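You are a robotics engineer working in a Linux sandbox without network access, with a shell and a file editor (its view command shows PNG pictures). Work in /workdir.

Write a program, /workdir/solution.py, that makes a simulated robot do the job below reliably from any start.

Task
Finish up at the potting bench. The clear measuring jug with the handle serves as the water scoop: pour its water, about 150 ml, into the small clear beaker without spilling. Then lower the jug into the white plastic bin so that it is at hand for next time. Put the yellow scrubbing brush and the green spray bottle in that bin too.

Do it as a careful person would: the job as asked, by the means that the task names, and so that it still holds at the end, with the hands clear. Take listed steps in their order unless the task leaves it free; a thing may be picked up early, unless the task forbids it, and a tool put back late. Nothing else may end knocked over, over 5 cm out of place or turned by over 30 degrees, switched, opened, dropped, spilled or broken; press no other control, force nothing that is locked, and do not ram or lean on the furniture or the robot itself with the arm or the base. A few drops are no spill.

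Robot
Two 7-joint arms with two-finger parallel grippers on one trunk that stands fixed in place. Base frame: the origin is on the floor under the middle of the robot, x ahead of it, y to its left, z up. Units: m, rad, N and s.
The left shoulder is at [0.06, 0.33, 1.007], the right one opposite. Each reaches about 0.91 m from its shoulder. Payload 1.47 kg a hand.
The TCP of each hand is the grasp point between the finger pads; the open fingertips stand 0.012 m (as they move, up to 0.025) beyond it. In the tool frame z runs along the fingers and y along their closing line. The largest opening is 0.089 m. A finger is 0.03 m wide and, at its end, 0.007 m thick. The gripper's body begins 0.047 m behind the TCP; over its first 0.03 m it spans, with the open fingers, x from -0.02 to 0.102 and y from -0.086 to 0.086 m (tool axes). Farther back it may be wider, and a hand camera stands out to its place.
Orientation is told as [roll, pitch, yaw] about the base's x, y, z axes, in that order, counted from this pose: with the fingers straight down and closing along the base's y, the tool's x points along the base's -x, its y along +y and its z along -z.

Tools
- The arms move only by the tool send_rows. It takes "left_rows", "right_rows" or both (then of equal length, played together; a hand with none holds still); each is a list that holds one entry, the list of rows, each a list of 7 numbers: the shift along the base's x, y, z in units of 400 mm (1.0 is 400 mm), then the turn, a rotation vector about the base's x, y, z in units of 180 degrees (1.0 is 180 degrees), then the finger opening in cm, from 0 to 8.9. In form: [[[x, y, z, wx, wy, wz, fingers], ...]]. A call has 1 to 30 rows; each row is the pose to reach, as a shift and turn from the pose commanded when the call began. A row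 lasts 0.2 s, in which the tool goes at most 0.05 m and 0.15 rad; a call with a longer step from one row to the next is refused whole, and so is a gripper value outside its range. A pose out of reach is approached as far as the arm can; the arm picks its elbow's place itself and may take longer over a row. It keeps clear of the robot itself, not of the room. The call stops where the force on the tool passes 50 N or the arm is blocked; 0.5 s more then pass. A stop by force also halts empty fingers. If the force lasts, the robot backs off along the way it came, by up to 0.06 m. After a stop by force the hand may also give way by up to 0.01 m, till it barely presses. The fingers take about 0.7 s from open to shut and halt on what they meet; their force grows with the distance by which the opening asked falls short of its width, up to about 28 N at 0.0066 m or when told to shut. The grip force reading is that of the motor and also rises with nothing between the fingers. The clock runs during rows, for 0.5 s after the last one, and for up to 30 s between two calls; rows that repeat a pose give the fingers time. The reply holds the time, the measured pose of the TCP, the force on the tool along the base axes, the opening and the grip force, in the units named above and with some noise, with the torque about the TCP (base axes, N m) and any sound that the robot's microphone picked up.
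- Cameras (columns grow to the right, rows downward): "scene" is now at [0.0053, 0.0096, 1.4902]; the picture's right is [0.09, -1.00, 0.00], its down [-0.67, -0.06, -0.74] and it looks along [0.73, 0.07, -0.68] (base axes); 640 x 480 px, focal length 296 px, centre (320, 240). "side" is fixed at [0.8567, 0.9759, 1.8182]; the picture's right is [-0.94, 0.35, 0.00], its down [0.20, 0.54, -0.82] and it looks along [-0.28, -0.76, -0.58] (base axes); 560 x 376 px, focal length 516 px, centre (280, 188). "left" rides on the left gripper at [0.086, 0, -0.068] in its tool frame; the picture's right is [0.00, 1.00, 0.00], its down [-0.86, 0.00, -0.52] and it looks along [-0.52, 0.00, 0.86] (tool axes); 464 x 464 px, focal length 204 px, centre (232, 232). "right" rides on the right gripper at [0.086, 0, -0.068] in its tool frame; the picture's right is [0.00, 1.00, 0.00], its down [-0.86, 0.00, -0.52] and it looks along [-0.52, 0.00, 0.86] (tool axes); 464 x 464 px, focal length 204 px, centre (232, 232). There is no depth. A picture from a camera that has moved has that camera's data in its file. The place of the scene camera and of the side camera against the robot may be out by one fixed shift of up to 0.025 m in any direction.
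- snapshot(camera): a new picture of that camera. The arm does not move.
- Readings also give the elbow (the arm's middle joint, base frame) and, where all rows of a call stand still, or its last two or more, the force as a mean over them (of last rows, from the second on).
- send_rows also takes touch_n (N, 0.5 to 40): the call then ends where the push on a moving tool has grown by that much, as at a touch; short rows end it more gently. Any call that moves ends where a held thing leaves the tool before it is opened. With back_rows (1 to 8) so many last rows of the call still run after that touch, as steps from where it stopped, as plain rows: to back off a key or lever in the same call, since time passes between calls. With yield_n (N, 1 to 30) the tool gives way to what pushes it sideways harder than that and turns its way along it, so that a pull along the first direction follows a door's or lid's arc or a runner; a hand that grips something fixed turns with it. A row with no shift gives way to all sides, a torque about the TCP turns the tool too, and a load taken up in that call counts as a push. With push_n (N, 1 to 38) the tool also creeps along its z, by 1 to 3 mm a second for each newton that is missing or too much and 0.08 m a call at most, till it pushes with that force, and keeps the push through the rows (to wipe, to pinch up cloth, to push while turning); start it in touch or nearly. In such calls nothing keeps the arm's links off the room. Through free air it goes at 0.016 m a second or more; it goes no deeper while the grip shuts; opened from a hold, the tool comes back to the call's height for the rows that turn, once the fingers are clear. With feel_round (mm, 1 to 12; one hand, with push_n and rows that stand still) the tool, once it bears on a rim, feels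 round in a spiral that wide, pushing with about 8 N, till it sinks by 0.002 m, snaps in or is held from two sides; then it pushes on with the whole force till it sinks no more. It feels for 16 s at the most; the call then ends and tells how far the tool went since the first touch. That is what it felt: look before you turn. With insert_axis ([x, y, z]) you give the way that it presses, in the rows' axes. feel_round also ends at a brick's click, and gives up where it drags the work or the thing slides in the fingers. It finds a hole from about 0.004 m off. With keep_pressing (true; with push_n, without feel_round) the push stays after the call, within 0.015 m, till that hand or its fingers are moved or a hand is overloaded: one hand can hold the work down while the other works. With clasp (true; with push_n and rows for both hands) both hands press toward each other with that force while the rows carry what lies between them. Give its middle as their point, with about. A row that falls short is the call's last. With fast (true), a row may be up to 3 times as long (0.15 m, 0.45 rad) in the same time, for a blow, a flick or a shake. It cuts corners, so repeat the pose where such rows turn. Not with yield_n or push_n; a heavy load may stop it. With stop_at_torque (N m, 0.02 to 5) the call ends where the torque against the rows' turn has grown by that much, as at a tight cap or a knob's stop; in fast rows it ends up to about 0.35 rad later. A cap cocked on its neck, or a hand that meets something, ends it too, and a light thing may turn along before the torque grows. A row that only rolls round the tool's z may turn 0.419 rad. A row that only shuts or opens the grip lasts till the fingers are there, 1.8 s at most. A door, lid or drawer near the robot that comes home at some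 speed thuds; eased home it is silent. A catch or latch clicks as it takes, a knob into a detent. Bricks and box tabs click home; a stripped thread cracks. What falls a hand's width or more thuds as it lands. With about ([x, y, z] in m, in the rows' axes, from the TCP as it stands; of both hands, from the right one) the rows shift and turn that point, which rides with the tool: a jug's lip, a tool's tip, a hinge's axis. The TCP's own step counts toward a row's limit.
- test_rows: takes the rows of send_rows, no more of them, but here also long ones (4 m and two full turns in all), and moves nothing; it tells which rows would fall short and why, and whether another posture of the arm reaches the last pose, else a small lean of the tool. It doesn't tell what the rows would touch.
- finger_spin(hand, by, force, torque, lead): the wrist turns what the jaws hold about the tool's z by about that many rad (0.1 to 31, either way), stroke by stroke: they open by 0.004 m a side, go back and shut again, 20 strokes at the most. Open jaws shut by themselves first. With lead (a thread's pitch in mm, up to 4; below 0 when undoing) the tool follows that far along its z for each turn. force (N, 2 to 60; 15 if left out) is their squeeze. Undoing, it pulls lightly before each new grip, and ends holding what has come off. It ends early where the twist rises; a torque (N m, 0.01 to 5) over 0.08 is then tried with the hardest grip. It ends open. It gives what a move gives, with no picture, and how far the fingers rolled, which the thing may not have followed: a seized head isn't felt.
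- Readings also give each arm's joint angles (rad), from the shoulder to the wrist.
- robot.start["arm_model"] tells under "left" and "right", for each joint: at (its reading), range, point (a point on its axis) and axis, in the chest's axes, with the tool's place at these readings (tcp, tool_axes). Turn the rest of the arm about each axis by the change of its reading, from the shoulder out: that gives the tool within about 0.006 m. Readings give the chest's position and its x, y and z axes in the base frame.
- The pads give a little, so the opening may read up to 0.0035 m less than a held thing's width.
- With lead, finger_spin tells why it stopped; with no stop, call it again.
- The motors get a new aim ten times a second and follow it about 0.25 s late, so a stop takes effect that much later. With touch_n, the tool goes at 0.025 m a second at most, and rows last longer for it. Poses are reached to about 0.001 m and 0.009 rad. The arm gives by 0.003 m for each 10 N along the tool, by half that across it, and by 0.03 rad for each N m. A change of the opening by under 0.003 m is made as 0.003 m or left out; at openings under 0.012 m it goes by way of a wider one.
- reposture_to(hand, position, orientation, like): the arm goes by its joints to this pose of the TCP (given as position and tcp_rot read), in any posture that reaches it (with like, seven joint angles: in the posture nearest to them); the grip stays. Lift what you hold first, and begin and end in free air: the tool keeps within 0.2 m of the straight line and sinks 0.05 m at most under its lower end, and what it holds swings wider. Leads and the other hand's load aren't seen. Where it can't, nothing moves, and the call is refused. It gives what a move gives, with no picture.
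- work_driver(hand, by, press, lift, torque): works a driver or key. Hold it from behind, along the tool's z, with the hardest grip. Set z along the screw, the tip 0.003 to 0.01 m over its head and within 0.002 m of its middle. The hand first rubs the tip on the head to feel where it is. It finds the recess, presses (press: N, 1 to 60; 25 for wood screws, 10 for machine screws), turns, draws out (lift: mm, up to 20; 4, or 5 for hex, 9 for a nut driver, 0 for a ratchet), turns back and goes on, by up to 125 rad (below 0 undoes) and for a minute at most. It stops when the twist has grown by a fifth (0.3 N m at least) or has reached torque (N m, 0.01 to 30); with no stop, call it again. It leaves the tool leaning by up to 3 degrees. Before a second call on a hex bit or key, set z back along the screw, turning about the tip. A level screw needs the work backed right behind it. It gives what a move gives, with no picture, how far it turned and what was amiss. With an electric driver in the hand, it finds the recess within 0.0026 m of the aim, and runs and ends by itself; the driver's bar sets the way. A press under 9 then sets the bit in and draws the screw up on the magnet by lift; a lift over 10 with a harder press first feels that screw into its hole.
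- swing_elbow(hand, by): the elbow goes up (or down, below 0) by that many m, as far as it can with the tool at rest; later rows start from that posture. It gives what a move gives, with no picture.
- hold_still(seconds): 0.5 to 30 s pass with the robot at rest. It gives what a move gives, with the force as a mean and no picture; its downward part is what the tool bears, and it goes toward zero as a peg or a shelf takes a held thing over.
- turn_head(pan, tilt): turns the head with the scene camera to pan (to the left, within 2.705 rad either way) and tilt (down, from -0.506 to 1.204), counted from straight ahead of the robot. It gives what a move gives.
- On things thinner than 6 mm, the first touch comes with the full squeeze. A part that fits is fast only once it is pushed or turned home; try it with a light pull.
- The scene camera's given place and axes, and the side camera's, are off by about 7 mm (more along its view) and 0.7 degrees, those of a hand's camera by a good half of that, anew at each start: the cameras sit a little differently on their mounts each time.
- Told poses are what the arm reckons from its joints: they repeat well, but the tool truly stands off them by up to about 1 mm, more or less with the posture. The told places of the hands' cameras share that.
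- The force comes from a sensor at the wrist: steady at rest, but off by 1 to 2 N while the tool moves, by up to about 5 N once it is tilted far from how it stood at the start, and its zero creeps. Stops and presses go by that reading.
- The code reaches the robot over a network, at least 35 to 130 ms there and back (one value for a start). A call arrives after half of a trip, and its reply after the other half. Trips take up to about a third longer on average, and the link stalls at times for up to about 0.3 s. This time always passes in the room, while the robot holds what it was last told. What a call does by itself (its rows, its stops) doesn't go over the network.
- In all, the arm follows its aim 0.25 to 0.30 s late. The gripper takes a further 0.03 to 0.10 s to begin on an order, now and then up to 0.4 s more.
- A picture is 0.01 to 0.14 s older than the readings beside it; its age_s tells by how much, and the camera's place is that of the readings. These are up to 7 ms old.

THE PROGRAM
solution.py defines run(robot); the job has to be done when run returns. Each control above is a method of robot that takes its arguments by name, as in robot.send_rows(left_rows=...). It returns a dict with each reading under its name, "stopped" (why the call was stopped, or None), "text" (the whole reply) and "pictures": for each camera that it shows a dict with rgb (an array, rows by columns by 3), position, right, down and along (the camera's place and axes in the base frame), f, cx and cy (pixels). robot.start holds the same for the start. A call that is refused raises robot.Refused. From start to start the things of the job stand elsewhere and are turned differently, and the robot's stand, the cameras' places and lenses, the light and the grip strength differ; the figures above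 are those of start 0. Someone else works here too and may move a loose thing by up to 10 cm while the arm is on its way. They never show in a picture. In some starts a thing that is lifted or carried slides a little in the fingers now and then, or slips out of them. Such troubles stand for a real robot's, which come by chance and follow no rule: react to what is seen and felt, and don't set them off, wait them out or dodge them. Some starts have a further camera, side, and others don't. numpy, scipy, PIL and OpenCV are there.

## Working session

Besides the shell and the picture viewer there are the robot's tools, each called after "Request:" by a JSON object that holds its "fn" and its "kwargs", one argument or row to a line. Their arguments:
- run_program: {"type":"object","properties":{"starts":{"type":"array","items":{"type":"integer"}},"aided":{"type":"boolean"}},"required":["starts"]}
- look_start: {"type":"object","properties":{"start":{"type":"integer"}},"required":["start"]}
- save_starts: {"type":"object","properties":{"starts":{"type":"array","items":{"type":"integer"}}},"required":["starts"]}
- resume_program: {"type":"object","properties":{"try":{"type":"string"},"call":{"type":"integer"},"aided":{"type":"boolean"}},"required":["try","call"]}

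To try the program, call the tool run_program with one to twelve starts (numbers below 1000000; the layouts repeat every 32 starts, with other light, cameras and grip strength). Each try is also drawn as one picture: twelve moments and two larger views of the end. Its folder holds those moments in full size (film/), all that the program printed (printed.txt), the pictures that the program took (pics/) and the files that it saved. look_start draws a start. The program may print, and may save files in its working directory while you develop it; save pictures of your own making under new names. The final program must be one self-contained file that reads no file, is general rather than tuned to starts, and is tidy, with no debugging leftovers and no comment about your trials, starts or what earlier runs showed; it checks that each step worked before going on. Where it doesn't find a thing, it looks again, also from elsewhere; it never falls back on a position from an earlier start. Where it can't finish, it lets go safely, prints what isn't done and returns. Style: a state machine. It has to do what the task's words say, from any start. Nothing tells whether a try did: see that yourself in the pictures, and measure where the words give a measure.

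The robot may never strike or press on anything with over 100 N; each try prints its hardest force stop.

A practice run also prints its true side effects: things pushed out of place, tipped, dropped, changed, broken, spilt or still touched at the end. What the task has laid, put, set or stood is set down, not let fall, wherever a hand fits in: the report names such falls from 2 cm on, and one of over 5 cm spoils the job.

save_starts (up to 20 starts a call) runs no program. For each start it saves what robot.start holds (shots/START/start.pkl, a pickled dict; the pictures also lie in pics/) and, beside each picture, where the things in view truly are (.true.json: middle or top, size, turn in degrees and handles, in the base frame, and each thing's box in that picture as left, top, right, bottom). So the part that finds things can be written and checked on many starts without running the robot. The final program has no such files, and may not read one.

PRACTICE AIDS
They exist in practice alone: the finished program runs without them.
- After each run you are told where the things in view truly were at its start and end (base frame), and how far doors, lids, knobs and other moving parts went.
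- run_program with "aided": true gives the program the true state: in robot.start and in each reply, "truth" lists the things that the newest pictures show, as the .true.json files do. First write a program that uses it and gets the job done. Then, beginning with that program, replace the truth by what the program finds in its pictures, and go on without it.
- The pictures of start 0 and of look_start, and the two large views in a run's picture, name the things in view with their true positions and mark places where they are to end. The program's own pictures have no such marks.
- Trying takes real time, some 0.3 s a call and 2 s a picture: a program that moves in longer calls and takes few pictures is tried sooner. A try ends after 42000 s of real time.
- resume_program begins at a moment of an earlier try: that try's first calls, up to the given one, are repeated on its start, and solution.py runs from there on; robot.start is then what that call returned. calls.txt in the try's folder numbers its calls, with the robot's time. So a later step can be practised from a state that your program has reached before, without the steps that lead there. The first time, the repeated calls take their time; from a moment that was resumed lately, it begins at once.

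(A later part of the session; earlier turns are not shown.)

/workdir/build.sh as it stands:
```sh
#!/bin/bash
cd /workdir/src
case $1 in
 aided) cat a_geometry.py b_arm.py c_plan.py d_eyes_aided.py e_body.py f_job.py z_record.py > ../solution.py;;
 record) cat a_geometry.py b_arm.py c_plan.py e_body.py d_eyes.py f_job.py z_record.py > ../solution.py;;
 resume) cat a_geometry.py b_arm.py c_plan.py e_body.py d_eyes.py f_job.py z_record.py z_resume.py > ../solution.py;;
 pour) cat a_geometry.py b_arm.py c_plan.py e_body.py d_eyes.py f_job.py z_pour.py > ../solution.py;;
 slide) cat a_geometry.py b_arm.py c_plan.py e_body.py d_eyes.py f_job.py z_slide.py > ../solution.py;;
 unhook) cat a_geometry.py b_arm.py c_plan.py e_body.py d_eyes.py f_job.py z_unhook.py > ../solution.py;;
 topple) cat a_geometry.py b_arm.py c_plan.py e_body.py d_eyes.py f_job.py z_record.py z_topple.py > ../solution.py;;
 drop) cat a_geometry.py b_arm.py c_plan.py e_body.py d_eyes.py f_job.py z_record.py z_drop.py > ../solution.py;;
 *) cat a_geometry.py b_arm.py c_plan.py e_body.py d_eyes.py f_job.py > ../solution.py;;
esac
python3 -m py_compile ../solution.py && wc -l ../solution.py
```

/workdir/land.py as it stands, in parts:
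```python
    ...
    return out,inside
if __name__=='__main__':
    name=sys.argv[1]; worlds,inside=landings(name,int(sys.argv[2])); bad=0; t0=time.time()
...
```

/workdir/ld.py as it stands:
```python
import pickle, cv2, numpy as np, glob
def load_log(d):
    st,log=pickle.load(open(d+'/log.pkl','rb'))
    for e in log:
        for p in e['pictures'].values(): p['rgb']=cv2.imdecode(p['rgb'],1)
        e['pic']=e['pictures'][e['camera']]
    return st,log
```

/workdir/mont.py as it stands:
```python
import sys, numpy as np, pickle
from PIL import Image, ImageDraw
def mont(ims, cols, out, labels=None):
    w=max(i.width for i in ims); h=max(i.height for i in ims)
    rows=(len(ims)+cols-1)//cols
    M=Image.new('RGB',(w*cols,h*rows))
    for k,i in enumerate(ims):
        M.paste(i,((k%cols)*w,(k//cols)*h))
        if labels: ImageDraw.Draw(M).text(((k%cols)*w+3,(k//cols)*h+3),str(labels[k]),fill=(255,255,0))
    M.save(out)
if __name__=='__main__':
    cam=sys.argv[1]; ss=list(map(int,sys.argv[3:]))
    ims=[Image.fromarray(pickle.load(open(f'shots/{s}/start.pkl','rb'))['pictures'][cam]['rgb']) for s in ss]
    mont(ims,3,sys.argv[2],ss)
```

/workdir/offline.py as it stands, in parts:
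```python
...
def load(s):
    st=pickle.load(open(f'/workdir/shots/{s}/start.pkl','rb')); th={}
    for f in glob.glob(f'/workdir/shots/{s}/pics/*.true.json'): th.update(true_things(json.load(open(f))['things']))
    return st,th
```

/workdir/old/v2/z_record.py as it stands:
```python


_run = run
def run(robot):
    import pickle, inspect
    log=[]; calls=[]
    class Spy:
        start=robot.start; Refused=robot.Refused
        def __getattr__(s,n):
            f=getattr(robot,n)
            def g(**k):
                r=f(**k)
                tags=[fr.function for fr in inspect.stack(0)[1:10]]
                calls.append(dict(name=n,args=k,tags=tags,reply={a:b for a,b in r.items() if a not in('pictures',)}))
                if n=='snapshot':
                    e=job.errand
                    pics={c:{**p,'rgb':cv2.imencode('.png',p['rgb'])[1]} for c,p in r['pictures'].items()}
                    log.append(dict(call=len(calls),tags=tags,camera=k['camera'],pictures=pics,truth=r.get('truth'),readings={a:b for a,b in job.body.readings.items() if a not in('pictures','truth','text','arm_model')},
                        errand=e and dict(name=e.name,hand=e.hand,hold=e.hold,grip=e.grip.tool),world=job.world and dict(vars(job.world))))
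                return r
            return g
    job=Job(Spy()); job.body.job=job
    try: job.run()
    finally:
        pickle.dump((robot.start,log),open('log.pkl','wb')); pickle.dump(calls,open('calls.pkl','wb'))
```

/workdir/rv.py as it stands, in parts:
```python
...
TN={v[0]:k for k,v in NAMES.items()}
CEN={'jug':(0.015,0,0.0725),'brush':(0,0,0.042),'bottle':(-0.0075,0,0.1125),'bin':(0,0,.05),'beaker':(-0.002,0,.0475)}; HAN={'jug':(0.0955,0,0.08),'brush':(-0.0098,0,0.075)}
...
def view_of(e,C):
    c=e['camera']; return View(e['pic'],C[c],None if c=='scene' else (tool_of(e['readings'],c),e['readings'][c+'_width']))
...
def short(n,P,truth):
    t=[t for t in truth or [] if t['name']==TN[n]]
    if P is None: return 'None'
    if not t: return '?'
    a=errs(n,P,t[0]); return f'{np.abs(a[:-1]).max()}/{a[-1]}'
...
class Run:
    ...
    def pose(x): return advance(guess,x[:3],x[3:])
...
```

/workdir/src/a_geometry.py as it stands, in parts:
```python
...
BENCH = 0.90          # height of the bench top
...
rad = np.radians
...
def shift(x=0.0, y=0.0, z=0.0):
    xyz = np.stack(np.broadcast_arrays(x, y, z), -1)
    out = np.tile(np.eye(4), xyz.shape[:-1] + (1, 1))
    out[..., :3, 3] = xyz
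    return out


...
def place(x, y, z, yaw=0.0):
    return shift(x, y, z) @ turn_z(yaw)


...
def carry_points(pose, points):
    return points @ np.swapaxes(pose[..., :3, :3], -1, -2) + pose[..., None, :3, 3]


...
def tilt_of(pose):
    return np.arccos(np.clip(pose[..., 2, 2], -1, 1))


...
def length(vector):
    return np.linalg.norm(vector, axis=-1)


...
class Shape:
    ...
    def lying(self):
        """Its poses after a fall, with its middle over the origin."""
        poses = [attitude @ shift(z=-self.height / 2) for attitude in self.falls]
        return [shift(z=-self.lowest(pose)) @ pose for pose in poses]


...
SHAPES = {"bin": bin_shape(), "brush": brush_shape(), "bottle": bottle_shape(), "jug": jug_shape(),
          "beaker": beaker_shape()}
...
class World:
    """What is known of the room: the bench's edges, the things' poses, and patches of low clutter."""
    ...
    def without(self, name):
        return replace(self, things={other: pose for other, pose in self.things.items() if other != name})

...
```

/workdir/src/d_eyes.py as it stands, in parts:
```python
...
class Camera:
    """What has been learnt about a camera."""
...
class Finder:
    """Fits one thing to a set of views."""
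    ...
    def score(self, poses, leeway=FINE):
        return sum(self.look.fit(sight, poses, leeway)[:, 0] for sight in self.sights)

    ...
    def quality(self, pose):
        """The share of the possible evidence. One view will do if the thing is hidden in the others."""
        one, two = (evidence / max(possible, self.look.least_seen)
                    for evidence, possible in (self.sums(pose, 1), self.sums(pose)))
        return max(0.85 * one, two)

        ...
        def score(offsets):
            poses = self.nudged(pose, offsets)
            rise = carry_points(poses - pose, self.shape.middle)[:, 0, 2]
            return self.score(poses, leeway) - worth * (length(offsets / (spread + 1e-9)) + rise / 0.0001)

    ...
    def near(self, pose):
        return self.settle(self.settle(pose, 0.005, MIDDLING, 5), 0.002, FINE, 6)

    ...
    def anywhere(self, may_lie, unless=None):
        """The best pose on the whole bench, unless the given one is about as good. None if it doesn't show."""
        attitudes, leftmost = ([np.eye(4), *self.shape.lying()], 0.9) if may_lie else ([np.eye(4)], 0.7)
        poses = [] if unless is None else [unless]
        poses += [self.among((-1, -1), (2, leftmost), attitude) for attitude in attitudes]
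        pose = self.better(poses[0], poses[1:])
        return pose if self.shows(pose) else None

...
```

```bash
cd /workdir && ./build.sh && cat src/z_record.py && for s in 5 13; do echo == $s; grep -v "^refused" runs/048_start$s/printed.txt | uniq -c | head -30; ls runs/048_start$s; done; cat story.py | head -40; cat rv.py | head -40
```

```text
2102 ../solution.py


_run = run
def run(robot):
    import pickle, inspect, time
    log=[]; calls=[]; fits=[]
    def state():
        e=job.errand
        return dict(errand=e and dict(name=e.name,hand=e.hand,hold=e.hold,grip=e.grip.tool,seen=e.seen,goal=e.goal,pour=e.pour and dict(vars(e.pour))),world=job.world and dict(vars(job.world)))
    class Spy:
        start=robot.start; Refused=robot.Refused
        def __getattr__(s,n):
            f=getattr(robot,n)
            def g(**k):
                tags=[fr.function for fr in inspect.stack(0)[1:10]]; t0=time.time()
                try: r=f(**k)
                except robot.Refused as why:
                    print('refused',len(calls),n,str(why)[:90]); raise
                calls.append(dict(name=n,args=k,tags=tags,reply={a:b for a,b in r.items() if a not in('pictures',)},wall=(t0,time.time()),**state()))
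                if n=='snapshot':
                    pics={c:{**p,'rgb':cv2.imencode('.png',p['rgb'])[1]} for c,p in r['pictures'].items()}
                    log.append(dict(call=len(calls),tags=tags,camera=k['camera'],pictures=pics,truth=r.get('truth'),readings={a:b for a,b in job.body.readings.items() if a not in('pictures','truth','text','arm_model')},
                        cams=job.world and {c:dict(vars(v)) for c,v in job.eyes.cameras.items()},**state()))
                return r
            return g
    shows,slide=Finder.shows,Finder.slide
    def shows2(s,pose,*a):
        if inspect.stack(0)[1].function!='slide': fits.append(dict(call=len(calls),kind=inspect.stack(0)[1].function,name=s.name,pose=pose,q=s.quality(pose),views=len(s.sights)))
        return shows(s,pose,*a)
    def slide2(s,tool,seen,catches):
        D=slide(s,tool,seen,catches)
        fits.append(dict(call=len(calls),kind='hold',name=s.name,pose=tool@D@invert(job.errand.hold),slide=D,q=s.quality(tool@D@invert(seen)),views=len(s.sights))); return D
    Finder.shows,Finder.slide=shows2,slide2
    job=Job(Spy())
    try: job.run()
    finally:
        pickle.dump((robot.start,log),open('log.pkl','wb')); pickle.dump(calls,open('calls.pkl','wb')); pickle.dump(fits,open('fits.pkl','wb'))
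== 5
      1 drop jug [ 0.45 -0.18  1.17] 86.8
      1 Trouble in bring: let go for practice.
      1 drop brush [ 0.51 -0.62  1.11] 176.8
      1 Trouble in bring: let go for practice.
      1 drop bottle [ 0.7  -0.27  1.2 ] 292.2
      1 Trouble in bring: let go for practice.
      1 Not done: the spray bottle is not in the bin (no hand could take it there).
calls.pkl
calls.txt
film
film.png
fits.pkl
log.pkl
pics
printed.txt
solution.py
== 13
      1 drop jug [0.46 0.1  1.16] 86.2
      1 Trouble in bring: let go for practice.
      1 drop brush [ 0.59 -0.28  1.11] 172.1
      1 Trouble in bring: let go for practice.
      1 drop bottle [0.66 0.11 1.19] 294.2
      1 Trouble in bring: let go for practice.
      1 Trouble in stand_up: the left hand was stopped: stopped in row 4 (left hand): the force on the tool passed its limit at 64 N (the readings are from after the stop); the commanded pose is now the measured one.
      1 Trouble in set_down: nothing took the load off the left hand.
      1 Trouble in bring: the left hand was stopped: stopped in row 2 (left hand): the arm was blocked; the commanded pose is now the measured one.
      1 Trouble in bring: the left hand was stopped: stopped in row 2 (left hand): the arm was blocked (hand on something outside); the commanded pose is now the measured one.
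      3 Trouble in set_down: nothing took the load off the left hand.
      1 Trouble in survey: the left hand was stopped: stopped in row 3 (left hand): the arm was blocked; the commanded pose is now the measured one.
     88 Trouble in survey: the left arm did not get to its posture.
      1 Not done: the spray bottle is not in the bin (the job was broken off).
calls.pkl
calls.txt
film
film.png
fits.pkl
log.pkl
pics
printed.txt
solution.py
"""story.py RUN...: the states of a run in short, with the true and the believed pose of the thing at each errand."""
from rv import *
ST=('survey','approach','take','bring_to_beaker','pour','tip_back','draw_in','bring','set_down','check_place','recover','put_back','stand_up')
AB=dict(zip(ST,'sv ap tk bb po tb di br sd cp RE PB SU'.split()))
for d in sys.argv[1:]:
    calls=pickle.load(open(f'runs/{d}/calls.pkl','rb')); print('==',d); last=None; line=''; truth={}; name=None
    for i,c in enumerate(calls,1):
        for t in c['reply'].get('truth') or []: truth[t['name']]=t
        st=[t for t in c['tags'] if t in ST]; s=st[-1] if st else None
        if s!=last and s:
            if s=='approach':
                e=c['errand']; name=e['name']; P=c['world']['things'][name]; t=truth.get(TN[name])
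                line+=f"\n {i} {name} {e['hand'][0]} true {np.round(t['centre'],2).tolist()} tilt {t.get('tilt',0)} err {short(name,P,[t])}:"
            line+=f' {AB[s]}'+(str(i) if s=='recover' else '')
        last=s
    print(line[:1500]); w=calls[-1]['world']
    print('  END',*[f"{n} {np.round(truth[TN[n]]['centre'],2).tolist()} tilt {truth[TN[n]].get('tilt',0)};" for n in STOW_ORDER])
"""Helpers to replay the perception of a recorded run (solution.py namespace from src)."""
import pickle, json, glob, time, sys
exec(''.join(open(f'/workdir/src/{f}.py').read() for f in ('a_geometry','b_arm','c_plan','e_body','d_eyes','f_job')))
np.set_printoptions(precision=3,suppress=True,linewidth=200)
from ld import load_log
from PIL import Image
from mont import mont
NAMES={'measuring jug':('jug',-0.015),'lab beaker':('beaker',0.002),'linen basket':('bin',0),'bench brush':('brush',0),'plant mister':('bottle',0.0075)}
TN={v[0]:k for k,v in NAMES.items()}
CEN={'jug':(0.015,0,0.0725),'brush':(0,0,0.042),'bottle':(-0.0075,0,0.1125),'bin':(0,0,.05),'beaker':(-0.002,0,.0475)}; HAN={'jug':(0.0955,0,0.08),'brush':(-0.0098,0,0.075)}
def true_things(lst):
    out={}
    for t in lst:
        if t['name'] in NAMES:
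            n,dx=NAMES[t['name']]; out[n]=place(t['centre'][0],t['centre'][1],t.get('foot_top_z',[BENCH])[0],rad(t['yaw']))@shift(dx,0,0)
    return out
def tool_of(r,hand):
    pose = shift(*r[hand + "_position"]); pose[:3, :3] = Rotation.from_euler("xyz", r[hand + "_tcp_rot"]).as_matrix()
    return pose @ FINGERS_DOWN
def view_of(e,C):
    c=e['camera']; return View(e['pic'],C[c],None if c=='scene' else (tool_of(e['readings'],c),e['readings'][c+'_width']))
def errs(n,P,t):
    o=[np.round((carry_points(P,np.array([CEN[n]]))[0]-t['centre'])*1000).astype(int)]
    if n in HAN: o.append(np.round((carry_points(P,np.array([HAN[n]]))[0]-t['handles'][0])*1000).astype(int))
    return np.hstack(o+[round(np.degrees(tilt_of(P)))-t.get('tilt',0)])
def short(n,P,truth):
    t=[t for t in truth or [] if t['name']==TN[n]]
    if P is None: return 'None'
    if not t: return '?'
    a=errs(n,P,t[0]); return f'{np.abs(a[:-1]).max()}/{a[-1]}'
def overlay(v,rgb,items,scale=1,col=(0,255,255)):
    im=cv2.resize(rgb,None,fx=scale,fy=scale,interpolation=cv2.INTER_CUBIC).copy()
    for name,P in items:
      if SHAPES[name].parts:
        for _,part in SHAPES[name].parts:
            px=(v.project(carry_points(P,part))+0.5)*scale-0.5
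            cv2.polylines(im,[cv2.convexHull(np.round(np.clip(px,-3000,3000)*8).astype(np.int32))],True,col,1,cv2.LINE_AA,3)
      else:
        for c in LOOKS[name].curves:
            px=(v.project(carry_points(P,c.points))+0.5)*scale-0.5
```

View /workdir/runs/048_start13/film.png

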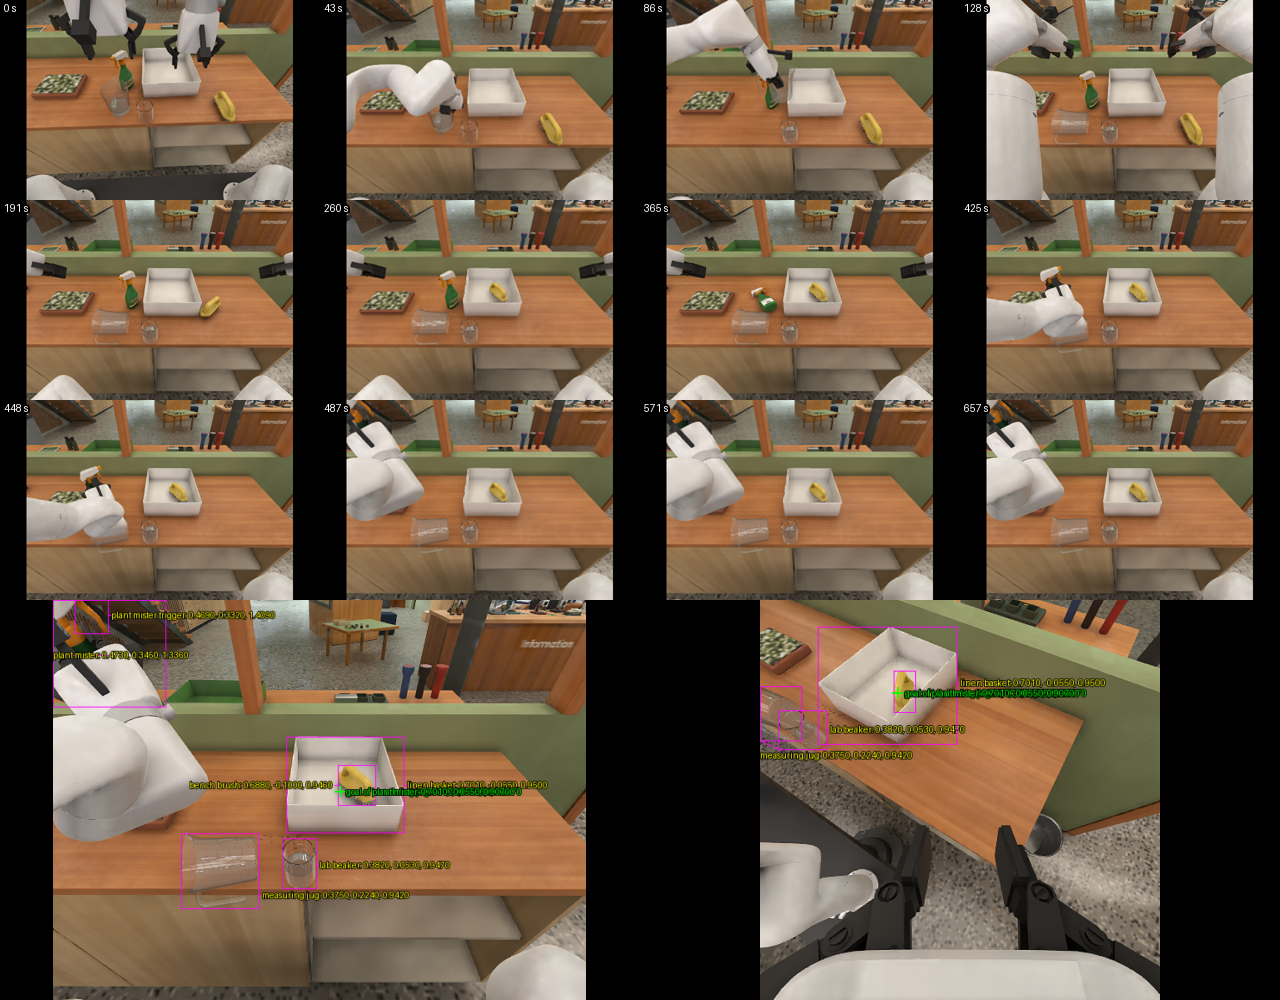

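View /workdir/runs/048_start5/film.png

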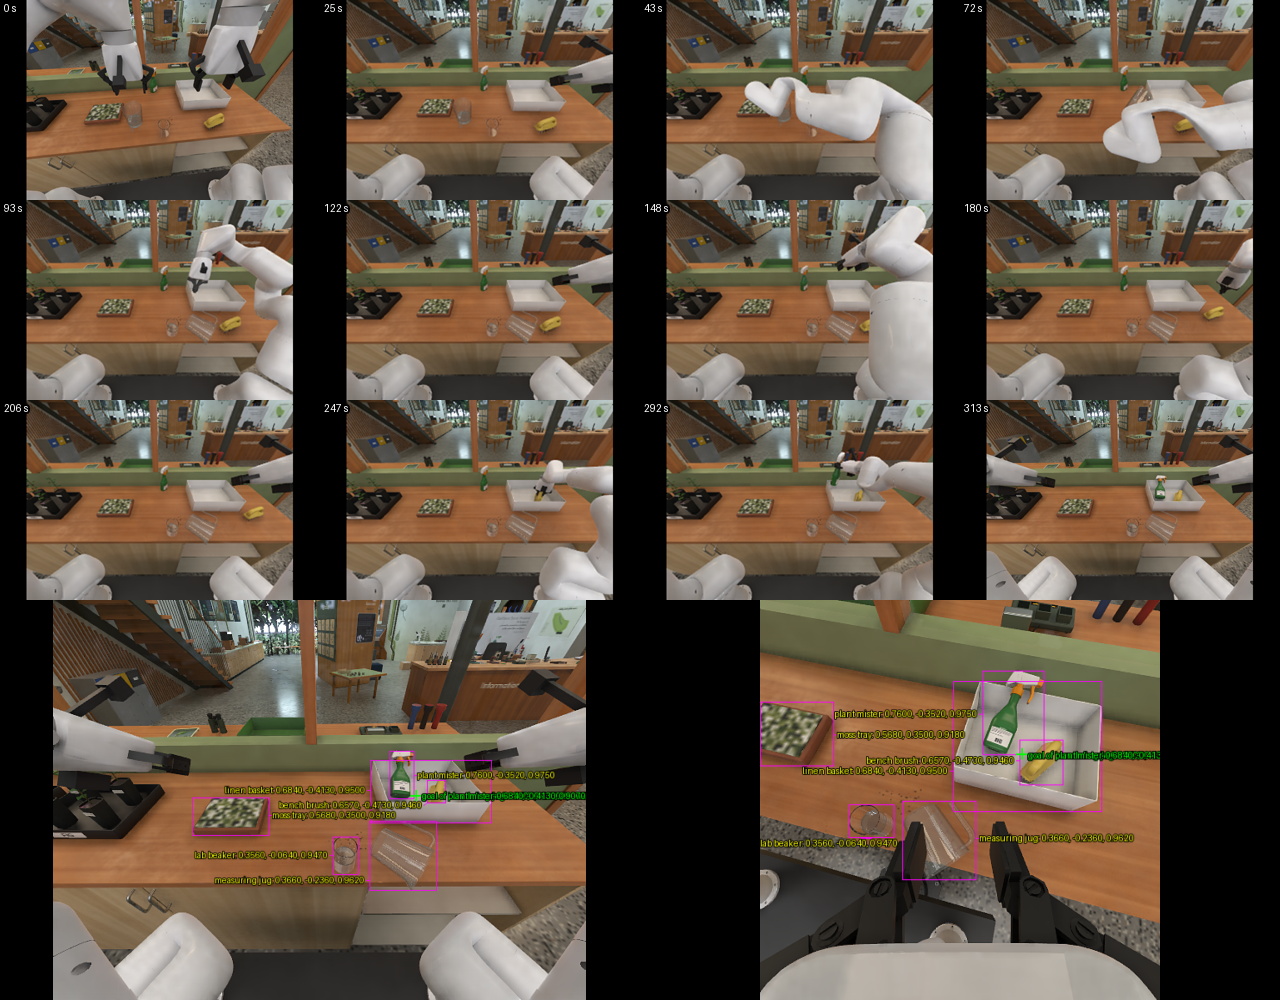

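```bash
cd /workdir && export OMP_NUM_THREADS=1 && cat > jf.py <<'E'
from rv import *
for d in sys.argv[2:]:
    fits=pickle.load(open(f'runs/{d}/fits.pkl','rb')); calls=pickle.load(open(f'runs/{d}/calls.pkl','rb'))
    print('==',d, 'front',round(calls[-1]['world']['front'],3))
    truth={}; T=[]
    for c in calls:
        for t in c['reply'].get('truth') or []: truth[t['name']]=t
        T.append(dict(truth))
    for f in fits:
        if f['name']==sys.argv[1] and f['kind']!='hold':
            t=T[f['call']-1].get(TN[f['name']]); P=f['pose']
            print(f['call'],round(calls[f['call']-1]['reply'].get('time_s',0)),f['kind'],'q %.2f'%f['q'],f['views'],'fit',carry_points(P,np.array([CEN[f['name']]]))[0],round(np.degrees(tilt_of(P))),'true',t and (np.round(t['centre'],3).tolist(),t.get('tilt')))
E
python3 jf.py jug 048_start5 048_start13 048_start8 048_start21 048_start1 048_start26 | cut -c1-150
```

```text
== 048_start5 front 0.302
8 0 anywhere q 0.47 2 fit [0.449 0.126 0.973] 0 true ([0.449, 0.123, 0.972], 0)
8 0 around q 0.48 3 fit [0.449 0.125 0.973] 0 true ([0.449, 0.123, 0.972], 0)
13 0 around q 0.73 1 fit [0.45  0.123 0.973] 0 true ([0.449, 0.123, 0.972], 0)
15 0 around q 0.71 1 fit [0.449 0.123 0.973] 0 true ([0.449, 0.123, 0.972], 0)
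51 0 anywhere q 0.22 3 fit [0.577 0.322 0.949] 86 true ([0.366, -0.236, 0.962], 86)
58 0 anywhere q 0.32 3 fit [ 0.606 -0.307  0.952] 91 true ([0.366, -0.236, 0.962], 86)
== 048_start13 front 0.346
8 0 anywhere q 0.40 2 fit [0.428 0.186 0.973] 0 true ([0.429, 0.185, 0.972], 0)
8 0 around q 0.50 3 fit [0.428 0.185 0.973] 0 true ([0.429, 0.185, 0.972], 0)
13 0 around q 0.59 1 fit [0.43  0.184 0.973] 0 true ([0.429, 0.185, 0.972], 0)
15 0 around q 0.57 1 fit [0.429 0.185 0.973] 0 true ([0.429, 0.185, 0.972], 0)
51 0 anywhere q 0.24 3 fit [0.427 0.251 0.973] 0 true ([0.415, 0.235, 0.948], 86)
58 0 anywhere q 0.39 3 fit [ 0.59  -0.002  0.953] 91 true ([0.415, 0.235, 0.948], 86)
== 048_start8 front 0.342
8 0 anywhere q 0.40 2 fit [0.621 0.134 0.973] 0 true ([0.623, 0.132, 0.972], 0)
8 0 around q 0.47 3 fit [0.621 0.133 0.973] 0 true ([0.623, 0.132, 0.972], 0)
13 0 around q 0.75 1 fit [0.622 0.134 0.973] 0 true ([0.623, 0.132, 0.972], 0)
15 0 around q 0.76 1 fit [0.623 0.133 0.973] 0 true ([0.623, 0.132, 0.972], 0)
52 0 anywhere q 0.41 3 fit [0.4   0.266 0.947] 86 true ([0.398, 0.264, 0.948], 86)
65 0 around q 0.40 3 fit [0.399 0.267 0.947] 86 true ([0.398, 0.264, 0.948], 86)
65 0 anywhere q 0.40 3 fit [0.399 0.267 0.947] 86 true ([0.398, 0.264, 0.948], 86)
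78 0 around q 0.40 3 fit [0.399 0.267 0.947] 86 true ([0.398, 0.264, 0.948], 86)
78 0 anywhere q 0.40 3 fit [0.399 0.267 0.947] 86 true ([0.398, 0.264, 0.948], 86)
91 0 around q 0.41 3 fit [0.4   0.266 0.947] 86 true ([0.398, 0.264, 0.948], 86)
91 0 anywhere q 0.41 3 fit [0.4   0.266 0.947] 86 true ([0.398, 0.264, 0.948], 86)
104 0 around q 0.41 3 fit [0.399 0.267 0.947] 86 true ([0.398, 0.264, 0.948], 86)
104 0 anywhere q 0.41 3 fit [0.399 0.267 0.947] 86 true ([0.398, 0.264, 0.948], 86)
117 0 around q 0.42 3 fit [0.4   0.266 0.947] 86 true ([0.398, 0.264, 0.948], 86)
117 0 anywhere q 0.42 3 fit [0.4   0.266 0.947] 86 true ([0.398, 0.264, 0.948], 86)
130 0 around q 0.41 3 fit [0.399 0.267 0.947] 86 true ([0.398, 0.264, 0.948], 86)
130 0 anywhere q 0.41 3 fit [0.399 0.267 0.947] 86 true ([0.398, 0.264, 0.948], 86)
143 0 around q 0.42 3 fit [0.399 0.267 0.947] 86 true ([0.398, 0.264, 0.948], 86)
143 0 anywhere q 0.42 3 fit [0.399 0.267 0.947] 86 true ([0.398, 0.264, 0.948], 86)
156 0 around q 0.41 3 fit [0.399 0.267 0.947] 86 true ([0.398, 0.264, 0.948], 86)
156 0 anywhere q 0.41 3 fit [0.399 0.267 0.947] 86 true ([0.398, 0.264, 0.948], 86)
169 0 around q 0.40 3 fit [0.399 0.267 0.947] 86 true ([0.398, 0.264, 0.948], 86)
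169 0 anywhere q 0.40 3 fit [0.399 0.267 0.947] 86 true ([0.398, 0.264, 0.948], 86)
352 0 around q 0.46 3 fit [0.399 0.267 0.947] 87 true ([0.398, 0.264, 0.948], 86)
== 048_start21 front 0.394
8 0 anywhere q 0.63 2 fit [0.497 0.352 0.973] 0 true ([0.497, 0.352, 0.972], 0)
8 0 around q 0.59 3 fit [0.497 0.352 0.973] 0 true ([0.497, 0.352, 0.972], 0)
13 0 around q 0.72 1 fit [0.495 0.352 0.973] 0 true ([0.497, 0.352, 0.972], 0)
15 0 around q 0.74 1 fit [0.495 0.352 0.973] 0 true ([0.497, 0.352, 0.972], 0)
53 0 anywhere q 0.31 3 fit [0.67  0.578 0.954] 81 true ([0.484, 0.366, 0.948], 86)
58 0 around q 0.25 1 fit [0.657 0.666 0.952] 85 true ([0.484, 0.366, 0.948], 86)
68 0 around q 0.31 3 fit [0.672 0.578 0.954] 82 true ([0.484, 0.366, 0.948], 86)
68 0 anywhere q 0.31 3 fit [0.672 0.578 0.954] 82 true ([0.484, 0.366, 0.948], 86)
73 0 around q 0.26 1 fit [0.695 0.559 0.949] 83 true ([0.484, 0.366, 0.948], 86)
83 0 around q 0.31 3 fit [0.67  0.578 0.954] 81 true ([0.484, 0.366, 0.948], 86)
83 0 anywhere q 0.31 3 fit [0.67  0.578 0.954] 81 true ([0.484, 0.366, 0.948], 86)
88 0 around q 0.26 1 fit [0.675 0.713 0.948] 86 true ([0.484, 0.366, 0.948], 86)
98 0 around q 0.31 3 fit [0.671 0.578 0.954] 82 true ([0.484, 0.366, 0.948], 86)
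98 0 anywhere q 0.31 3 fit [0.671 0.578 0.954] 82 true ([0.484, 0.366, 0.948], 86)
103 0 around q 0.26 1 fit [0.623 0.654 0.948] 87 true ([0.487, 0.362, 0.948], 86)
114 0 around q 0.31 3 fit [0.671 0.577 0.954] 81 true ([0.445, 0.324, 0.948], 86)
114 0 anywhere q 0.50 3 fit [0.447 0.326 0.949] 86 true ([0.445, 0.324, 0.948], 86)
127 0 around q 0.47 3 fit [0.447 0.326 0.949] 86 true ([0.445, 0.324, 0.948], 86)
127 0 anywhere q 0.47 3 fit [0.447 0.326 0.949] 86 true ([0.445, 0.324, 0.948], 86)
132 0 around q 0.66 1 fit [0.447 0.323 0.947] 86 true ([0.445, 0.324, 0.948], 86)
134 0 around q 0.72 1 fit [0.445 0.324 0.948] 85 true ([0.445, 0.324, 0.948], 86)
160 0 around q 0.72 1 fit [0.522 0.149 0.973] 0 true ([0.521, 0.149, 0.972], 0)
166 0 around q 0.47 3 fit [0.523 0.149 0.973] 0 true ([0.521, 0.149, 0.972], 0)
166 0 anywhere q 0.47 3 fit [0.523 0.149 0.973] 0 true ([0.521, 0.149, 0.972], 0)
171 0 around q 0.66 1 fit [0.521 0.148 0.973] 0 true ([0.521, 0.149, 0.972], 0)
173 0 around q 0.64 1 fit [0.52  0.148 0.973] 0 true ([0.521, 0.149, 0.972], 0)
== 048_start1 front 0.39
8 0 anywhere q 0.57 2 fit [0.52  0.225 0.973] 0 true ([0.522, 0.221, 0.972], 0)
8 0 around q 0.59 3 fit [0.521 0.225 0.973] 0 true ([0.522, 0.221, 0.972], 0)
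13 0 around q 0.79 1 fit [0.522 0.22  0.973] 0 true ([0.522, 0.221, 0.972], 0)
15 0 around q 0.83 1 fit [0.522 0.221 0.973] 0 true ([0.522, 0.221, 0.972], 0)
50 0 anywhere q 0.23 3 fit [ 0.5   -0.082  0.954] 90 true ([0.234, 0.694, 0.048], 86)
57 0 anywhere q 0.29 3 fit [ 0.509 -0.002  0.949] 85 true ([0.234, 0.694, 0.048], 86)
== 048_start26 front 0.346
8 0 anywhere q 0.58 2 fit [0.46  0.347 0.973] 0 true ([0.46, 0.349, 0.972], 0)
8 0 around q 0.51 3 fit [0.462 0.348 0.973] 0 true ([0.46, 0.349, 0.972], 0)
13 0 around q 0.56 1 fit [0.46  0.349 0.973] 0 true ([0.46, 0.349, 0.972], 0)
15 0 around q 0.60 1 fit [0.46  0.348 0.973] 0 true ([0.46, 0.349, 0.972], 0)
53 0 anywhere q 0.44 3 fit [0.526 0.053 0.973] 0 true ([0.525, 0.05, 0.972], 0)
58 0 around q 0.81 1 fit [0.526 0.053 0.973] 0 true ([0.525, 0.05, 0.972], 0)
60 0 around q 0.65 1 fit [0.525 0.053 0.973] 0 true ([0.525, 0.05, 0.972], 0)
```

```bash
cd /workdir && for d in $(grep -l "^drop jug" runs/*/printed.txt | xargs -n1 dirname); do echo "$d: $(grep -c 'Trouble' $d/printed.txt) troubles; $(grep -E '^(Not done|Done)' $d/printed.txt | cut -c1-70 | tr '\n' '|')"; done
```

```text
runs/017_start0: 3 troubles; Not done: the spray bottle is not in the bin (no hand could take it th|
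runs/017_start16: 6 troubles; Not done: the jug is not in the bin (no hand could take it there).|Not done: the spray bottle is not in the bin (no hand could take it th|
runs/017_start22: 4 troubles; Not done: the brush is not in the bin (no hand could take it there).|Not done: the spray bottle is not in the bin (no hand could take it th|
runs/017_start23: 3 troubles; Not done: the spray bottle is not in the bin (no hand could take it th|
runs/017_start24: 3 troubles; Not done: the jug is not in the bin (no hand could take it there).|Not done: the brush is not in the bin (the brush was not found).|
runs/017_start25: 8 troubles; Not done: the jug is not in the bin (no hand could take it there).|Not done: the brush is not in the bin (no hand could take it there).|Not done: the spray bottle is not in the bin (no hand could take it th|
runs/017_start26: 15 troubles; Not done: the brush is not in the bin (no hand could take it there).|Not done: the spray bottle is not in the bin (no hand could take it th|
runs/017_start27: 3 troubles; Not done: the brush is not in the bin (no hand could take it there).|Not done: the spray bottle is not in the bin (no hand could take it th|
runs/017_start28: 3 troubles; Not done: the spray bottle is not in the bin (no hand could take it th|
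runs/017_start29: 2 troubles; Not done: the brush is not in the bin (no hand could take it there).|Not done: the spray bottle is not in the bin (no hand could take it th|
runs/017_start31: 12 troubles; Not done: the spray bottle is not in the bin (no hand could take it th|
runs/017_start7: 43 troubles; Done: the water is in the beaker; the jug, the brush and the spray bot|
runs/048_start1: 4 troubles; Not done: the jug is not in the bin (no hand could take it there).|Not done: the brush is not in the bin (no hand could take it there).|
runs/048_start13: 99 troubles; Not done: the spray bottle is not in the bin (the job was broken off).|
runs/048_start21: 9 troubles; Done: the water is in the beaker; the jug, the brush and the spray bot|
runs/048_start26: 12 troubles; Not done: the spray bottle is not in the bin (no hand could take it th|
runs/048_start5: 3 troubles; Not done: the spray bottle is not in the bin (no hand could take it th|
runs/048_start8: 17 troubles; Not done: the jug is not in the bin (no hand could take it there).|
```

```bash
cd /workdir && cat ev_search.py; echo ------; cat ld.py; echo -----; cat ev_lying.py; ls runs/017_start*/log.pkl | wc -l; grep -h -i "jug" runs/0{3,4}*/printed.txt | grep -v "^Done\|skipped\|^drop" | cut -c1-110 | sort | uniq -c | sort -rn | head -20
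```

```text
"""ev_search.py PART: does the whole-bench search find what a fit from the true pose finds?"""
from pl import *
part=int(sys.argv[1]); bad=0; n=0; tt=0
runs=sorted(glob.glob('runs/01[56]_*')+glob.glob('runs/02[3]_*')+glob.glob('runs/022_start[2345]*'))
for d in runs[part::2]:
    st,log=pickle.load(open(d+'/log.pkl','rb')); log=log[:4]
    for e in log: e['pic']={**e['pictures'][e['camera']]}; e['pic']['rgb']=cv2.imdecode(e['pic']['rgb'],1)
    C={c:Camera(**v) for c,v in log[3]['cams'].items()}
    views=[view_of(e,C) for e in log[:3]]; T=true_things(log[0]['truth']+log[1]['truth']+log[2]['truth'])
    w=World(**log[3]['world']).without('jug').without('beaker')
    for name in ('jug','beaker'):
        for vs,nm in ((views[:2],'hands'),(views[:1],'l'),(views[1:2],'r')):
            f=Finder(name,vs,w); P=f.near(T[name]); t=time.time(); Q=f.among((-1,-1),(2,0.7)); tt+=time.time()-t; n+=1
            a,b=f.score(np.array([P,Q])); e=1000*length((Q-P)[:2,3])
            if b<0.93*a: bad+=1; print(d[5:],name,nm,f'{a:.0f} {b:.0f} off {e:.0f} q {f.quality(P):.2f} {f.quality(Q):.2f}',flush=True)
print('missed',bad,'of',n,f'{tt/n:.2f}s each')
------
import pickle, cv2, numpy as np, glob
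def load_log(d):
    st,log=pickle.load(open(d+'/log.pkl','rb'))
    for e in log:
        for p in e['pictures'].values(): p['rgb']=cv2.imdecode(p['rgb'],1)
        e['pic']=e['pictures'][e['camera']]
    return st,log
-----
"""Replays the fits of a lying bottle, chained, with the present Finder."""
from rv import *
for r in sys.argv[1:]:
    R=Run(r); pose=None
    for f in pickle.load(open(f'runs/{r}/fits.pkl','rb')):
        if f['name']=='bottle' and has_fallen(f['pose']) and f['q']>0.45 and f['kind']!='hold':
            c=f['call']; views=R.views(*range(c-f['views']+1,c+1)); w=R.world(c); F=Finder('bottle',views,w); old=f['pose']
            start=w.things.get('bottle')
            if pose is not None and start is not None and not has_moved(pose,start,0.03,0.3): start=pose
            if f['kind']=='anywhere' and start is not None: continue
            pose=F.anywhere(True) if start is None else F.around(start)
            if pose is None: print(r,c,'None'); continue
            o=lambda P:f"{P[2,[0,2]]} collar {carry_points(P,np.array([(0,0,0.157)]))[0]} yaw {np.degrees(yaw_of(P)):.0f}"
            print(r[4:],c,f['kind'][:3],f['views'],f"{f['q']:.2f}",o(old),'|',f'{F.quality(pose):.2f}',o(pose),flush=True)
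11
      4 Trouble in approach: the jug does not show where it was.
      2 Not done: the jug is not in the bin (no hand could take it there).
      2     for name in self.look_for(["bin", *self.left_to_stow()] + ["beaker"] * self.must_pour("jug")):
      1 Trouble in pour: the jug has turned in the fingers.
```

```bash
cd /workdir && export OMP_NUM_THREADS=1 && sed -n 40,80p rv.py; cat > mk_jug.py <<'E'
"""Collects the lookout views in which the jug is off its foot (or gone), with the truth."""
from rv import *
out=[]
for d in sorted(glob.glob('runs/017_start*/log.pkl')+glob.glob('runs/048_start*/log.pkl')):
    st,log=pickle.load(open(d,'rb')); truth={}; seen=[]
    for k,e in enumerate(log):
        for t in e['truth'] or []: truth[t['name']]=t
        if 'look_for' in e['tags'] and e['camera']=='scene' and e['cams'] and 'measuring jug' in truth:
            t=truth['measuring jug']
            if t.get('tilt',0)>40:
                key=(tuple(np.round(t['centre'],2)),tuple(np.round(log[k-2]['readings']['left_position'],1)))
                if key in seen: continue
                seen.append(key); out.append((d[5:-8],e['call'],log[k-2:k+1],dict(truth)))
                print(d[5:-8],e['call'],key,t.get('tilt'),t.get('handles'),'front %.3f'%e['world']['front'])
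print(t)
pickle.dump(out,open('old/jug_lying.pkl','wb'))
E
timeout 500 python3 mk_jug.py | sed 's/np.float64//g' | cut -c1-260
```

```text
            px=(v.project(carry_points(P,c.points))+0.5)*scale-0.5
            for p in px: cv2.circle(im,tuple(int(x) for x in np.round(np.clip(p,-3000,3000))),1,col,-1)
    return im
def crop(v,im,point,scale,size=400):
    c=((v.project(np.array([point]))[0]+0.5)*scale).astype(int)
    return Image.fromarray(im).crop((c[0]-size//2,c[1]-size//2,c[0]+size//2,c[1]+size//2))
class Run:
    def __init__(s,d):
        s.st,s.log=load_log('/workdir/runs/'+d); s.d=d
        s.at={e['call']:i for i,e in enumerate(s.log)}
        cams=[e['cams'] for e in s.log if e.get('cams')]
        if cams: s.C={c:Camera(**k) for c,k in cams[-1].items()}
        else:
            s.C={c:Camera() for c in ('left','right','scene')}
            eyes=Eyes.__new__(Eyes); eyes.first_views=[View(s.st['pictures'][h],s.C[h],(tool_of(s.st,h),s.st[h+'_width'])) for h in HANDS]
            eyes.get_bearings([view_of(e,s.C) for e in s.log[:3]])
    def views(s,*calls): return [view_of(s.log[s.at[c]],s.C) for c in calls]
    def e(s,call): return s.log[s.at[call]]
    def world(s,call): return World(**s.e(call)['world'])
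    def truth(s,*calls): return [t for c in calls for t in s.e(c)['truth'] or []]
    def groups(s):
        out=[]
        for e in s.log:
            if out and e['call']==out[-1][-1]+1 and e['camera'] not in [s.e(c)['camera'] for c in out[-1]] and s.e(out[-1][-1])['camera']!='scene' and s.e(out[-1][0])['camera']=='left': out[-1].append(e['call'])
            else: out.append([e['call']])
        return out
    def state(s,call): return [t for t in s.e(call)['tags'] if t not in('call','picture','look','g','<listcomp>','<module>','run')]
from scipy.optimize import least_squares
SIZE={'jug':(0.173,0.12,0.145),'brush':(0.163,0.063,0.084),'bottle':(0.099,0.053,0.225)}
def true_pose(n,t,guess):
    corners=np.array(CEN[n])+combinations(*[(-a/2,a/2) for a in t['size']]).T
    def pose(x): return advance(guess,x[:3],x[3:])
    def res(x):
        P=pose(x); r=[*(carry_points(P,np.array([CEN[n]]))[0]-t['centre'])/0.0004,(np.degrees(tilt_of(P))-t.get('tilt',0))/0.4]
        if n in HAN and t.get('handles'): r+=[*(carry_points(P,np.array([HAN[n]]))[0]-t['handles'][0])/0.0004]
        if np.degrees(tilt_of(P))<50: r.append(np.degrees(wrap(yaw_of(P)-rad(t['yaw'])))/0.6)
        if 'foot_top_z' in t:
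            z=carry_points(P,corners)[:,2]; r+=[(z.min()-t['foot_top_z'][0])/0.0005,(z.max()-t['foot_top_z'][1])/0.0005]
        return np.r_[r,x[3:]/0.3]
    s=least_squares(res,np.zeros(6),x_scale=[.001]*3+[.01]*3); return pose(s.x),np.abs(s.fun).max()
017_start16 54 (((0.71), (0.05), (0.95)), ((0.3), (0.3), (1.3))) 86 [[0.704, 0.13, 0.933]] front 0.346
017_start16 61 (((0.71), (0.05), (0.95)), ((0.5), (0.2), (1.3))) 86 [[0.704, 0.13, 0.933]] front 0.346
017_start16 68 (((0.71), (0.05), (0.95)), ((0.4), (0.5), (1.3))) 86 [[0.704, 0.13, 0.933]] front 0.346
017_start16 193 (((0.71), (0.15), (0.95)), ((0.3), (0.3), (1.3))) 86 [[0.711, 0.226, 0.913]] front 0.346
017_start16 253 (((0.71), (0.16), (0.95)), ((0.3), (0.3), (1.3))) 86 [[0.717, 0.231, 0.913]] front 0.346
017_start16 296 (((0.72), (0.16), (0.95)), ((0.3), (0.3), (1.3))) 86 [[0.723, 0.23, 0.913]] front 0.346
017_start22 54 (((0.48), (0.07), (0.95)), ((0.3), (0.3), (1.3))) 86 [[0.543, 0.112, 0.913]] front 0.298
017_start24 53 (((0.55), (0.21), (0.95)), ((0.3), (0.3), (1.3))) 86 [[0.531, 0.282, 0.913]] front 0.294
017_start24 92 (((0.55), (0.21), (0.95)), ((0.5), (0.2), (1.3))) 86 [[0.531, 0.282, 0.913]] front 0.294
017_start24 99 (((0.55), (0.21), (0.95)), ((0.4), (0.5), (1.3))) 86 [[0.531, 0.282, 0.913]] front 0.294
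017_start24 139 (((0.51), (0.25), (0.95)), ((0.3), (0.3), (1.3))) 86 [[0.445, 0.28, 0.913]] front 0.294
017_start25 54 (((0.29), (0.33), (0.05)), ((0.3), (0.3), (1.3))) 86 [[0.363, 0.31, 0.013]] front 0.350
017_start25 61 (((0.29), (0.33), (0.05)), ((0.5), (0.2), (1.3))) 86 [[0.363, 0.31, 0.013]] front 0.350
017_start25 68 (((0.29), (0.33), (0.05)), ((0.5), (0.5), (1.3))) 86 [[0.363, 0.31, 0.013]] front 0.350
017_start25 75 (((0.29), (0.33), (0.05)), ((0.4), (0.5), (1.3))) 86 [[0.363, 0.31, 0.013]] front 0.350
017_start26 54 (((0.25), (-0.27), (0.05)), ((0.3), (0.3), (1.3))) 86 [[0.295, -0.212, 0.013]] front 0.346
017_start27 83 (((0.45), (0.18), (0.95)), ((0.3), (0.3), (1.3))) 86 [[0.49, 0.241, 0.913]] front 0.342
017_start28 55 (((0.59), (0.18), (0.95)), ((0.3), (0.3), (1.3))) 86 [[0.531, 0.131, 0.913]] front 0.390
048_start1 50 (((0.23), (0.69), (0.05)), ((0.3), (0.3), (1.3))) 86 [[0.303, 0.673, 0.013]] front 0.390
048_start1 57 (((0.23), (0.69), (0.05)), ((0.5), (0.2), (1.3))) 86 [[0.303, 0.673, 0.013]] front 0.390
048_start13 51 (((0.42), (0.24), (0.95)), ((0.3), (0.3), (1.3))) 86 [[0.344, 0.244, 0.913]] front 0.346
048_start13 58 (((0.42), (0.24), (0.95)), ((0.5), (0.2), (1.3))) 86 [[0.344, 0.244, 0.913]] front 0.346
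048_start21 53 (((0.48), (0.37), (0.95)), ((0.3), (0.3), (1.3))) 86 [[0.472, 0.437, 0.913]] front 0.394
048_start21 114 (((0.44), (0.32), (0.95)), ((0.3), (0.3), (1.3))) 86 [[0.444, 0.396, 0.913]] front 0.394
048_start5 51 (((0.37), (-0.24), (0.96)), ((0.3), (0.3), (1.3))) 86 [[0.412, -0.285, 1.007]] front 0.302
048_start5 58 (((0.37), (-0.24), (0.96)), ((0.5), (0.2), (1.3))) 86 [[0.412, -0.285, 1.007]] front 0.302
048_start8 52 (((0.4), (0.26), (0.95)), ((0.3), (0.3), (1.3))) 86 [[0.375, 0.333, 0.913]] front 0.342
{'name': 'measuring jug', 'centre': [0.398, 0.264, 0.948], 'size': [0.173, 0.12, 0.145], 'yaw': 102.0, 'tilt': 86, 'foot_top_z': [0.851, 1.046], 'handles': [[0.375, 0.333, 0.913]]}
```

```bash
cd /workdir && export OMP_NUM_THREADS=1 && cat > ev_jug.py <<'E'
"""ev_jug.py PART: the whole-bench search for a fallen jug against a fit from the true pose."""
from rv import *
def cases(part=None):
    data=pickle.load(open('old/jug_lying.pkl','rb'))
    for d,call,es,truth in (data if part is None else data[part::2]):
        for e in es: e['pic']={**e['pictures'][e['camera']]}; e['pic']['rgb']=cv2.imdecode(e['pic']['rgb'],1)
        C={c:Camera(**v) for c,v in es[-1]['cams'].items()}
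        views=[view_of(e,C) for e in es]; w=World(**es[-1]['world']).without('jug'); t=truth['measuring jug']
        cand=np.concatenate([place(0,0,BENCH,rad(np.arange(360)))@a for a in SHAPES['jug'].lying()])
        p=carry_points(cand,np.array([CEN['jug'],HAN['jug']])); dd=np.subtract(t['handles'][0],t['centre'])
        G=[]
        for k in (0,1):
            i=360*k+np.argmin(length((p[:,1]-p[:,0]-dd)[360*k:360*k+360,:2])); G.append(shift(*(t['centre']-p[i,0])[:2])@cand[i])
        yield f'{d} {call}',es,views,w,t,G
if __name__=='__main__':
  for tag,es,views,w,t,G in cases(int(sys.argv[1])):
    F=Finder('jug',views,w); T=max((F.near(g) for g in G),key=lambda P:F.score(P[None])[0])
    t0=time.time(); P=F.anywhere(True); t0=time.time()-t0
    o='None' if P is None else f"q {F.quality(P):.2f} s {F.score(P[None])[0]:.0f} err {short('jug',P,[t])} at {carry_points(P,np.array([CEN['jug']]))[0][:2]}"
    print(tag,'z %.2f'%t['centre'][2],f"true q {F.quality(T):.2f} s {F.score(T[None])[0]:.0f} err {short('jug',T,[t])} | found",o,f'{t0:.0f}s',flush=True)
E
(timeout 570 python3 ev_jug.py 0 > /tmp/j0.txt 2>&1 & timeout 570 python3 ev_jug.py 1 > /tmp/j1.txt 2>&1; wait); sort /tmp/j0.txt /tmp/j1.txt
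```

```text
017_start16 193 z 0.95 true q 0.34 s 112 err 9/0 | found q 0.34 s 112 err 9/0 at [0.706 0.151] 10s
017_start16 253 z 0.95 true q 0.33 s 103 err 3/0 | found q 0.33 s 111 err 13/0 at [0.707 0.154] 10s
017_start16 296 z 0.95 true q 0.33 s 106 err 8/0 | found q 0.42 s 83 err 186/-5 at [0.604 0.306] 10s
017_start16 54 z 0.95 true q 0.24 s 82 err 25/0 | found None 10s
017_start16 61 z 0.95 true q 0.39 s 133 err 5/0 | found q 0.38 s 133 err 5/0 at [0.707 0.049] 10s
017_start16 68 z 0.95 true q 0.36 s 114 err 3/0 | found q 0.35 s 81 err 86/-1 at [0.72  0.055] 10s
017_start22 54 z 0.95 true q 0.44 s 151 err 3/1 | found q 0.44 s 153 err 7/1 at [0.488 0.071] 10s
017_start24 139 z 0.95 true q 0.47 s 143 err 6/0 | found q 0.47 s 143 err 6/0 at [0.506 0.248] 10s
017_start24 53 z 0.95 true q 0.40 s 120 err 5/1 | found q 0.40 s 120 err 5/1 at [0.545 0.215] 10s
017_start24 92 z 0.95 true q 0.42 s 129 err 4/1 | found q 0.42 s 129 err 4/1 at [0.544 0.215] 10s
017_start24 99 z 0.95 true q 0.43 s 142 err 6/0 | found q 0.43 s 142 err 5/1 at [0.544 0.216] 10s
017_start25 54 z 0.05 true q 0.12 s 32 err 907/3 | found None 10s
017_start25 61 z 0.05 true q 0.13 s 19 err 900/0 | found None 10s
017_start25 68 z 0.05 true q 0.09 s 23 err 898/0 | found None 10s
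017_start25 75 z 0.05 true q 0.12 s 22 err 900/1 | found q 0.33 s 71 err 905/4 at [0.628 0.567] 10s
017_start26 54 z 0.05 true q 0.17 s 31 err 904/-3 | found q 0.27 s 61 err 901/2 at [ 0.71  -0.103] 10s
017_start27 83 z 0.95 true q 0.42 s 117 err 3/0 | found q 0.42 s 117 err 3/0 at [0.451 0.177] 10s
017_start28 55 z 0.95 true q 0.48 s 156 err 5/-1 | found q 0.48 s 157 err 5/-1 at [0.585 0.176] 11s
048_start1 50 z 0.05 true q 0.18 s 9 err 903/0 | found None 10s
048_start1 57 z 0.05 true q 0.02 s 1 err 898/0 | found q 0.29 s 76 err 906/-1 at [ 0.509 -0.002] 10s
048_start13 51 z 0.95 true q 0.41 s 136 err 6/2 | found None 10s
048_start13 58 z 0.95 true q 0.44 s 84 err 2/1 | found q 0.39 s 101 err 315/5 at [ 0.59  -0.002] 10s
048_start21 114 z 0.95 true q 0.49 s 112 err 6/0 | found q 0.50 s 114 err 5/0 at [0.447 0.326] 10s
048_start21 53 z 0.95 true q 0.52 s 120 err 5/1 | found q 0.31 s 87 err 266/-5 at [0.67  0.578] 10s
048_start5 51 z 0.96 true q 0.41 s 95 err 90/1 | found None 12s
048_start5 58 z 0.96 true q 0.36 s 62 err 87/1 | found q 0.32 s 79 err 240/5 at [ 0.606 -0.307] 12s
048_start8 52 z 0.95 true q 0.41 s 119 err 6/0 | found q 0.41 s 119 err 5/0 at [0.4   0.266] 10s
```

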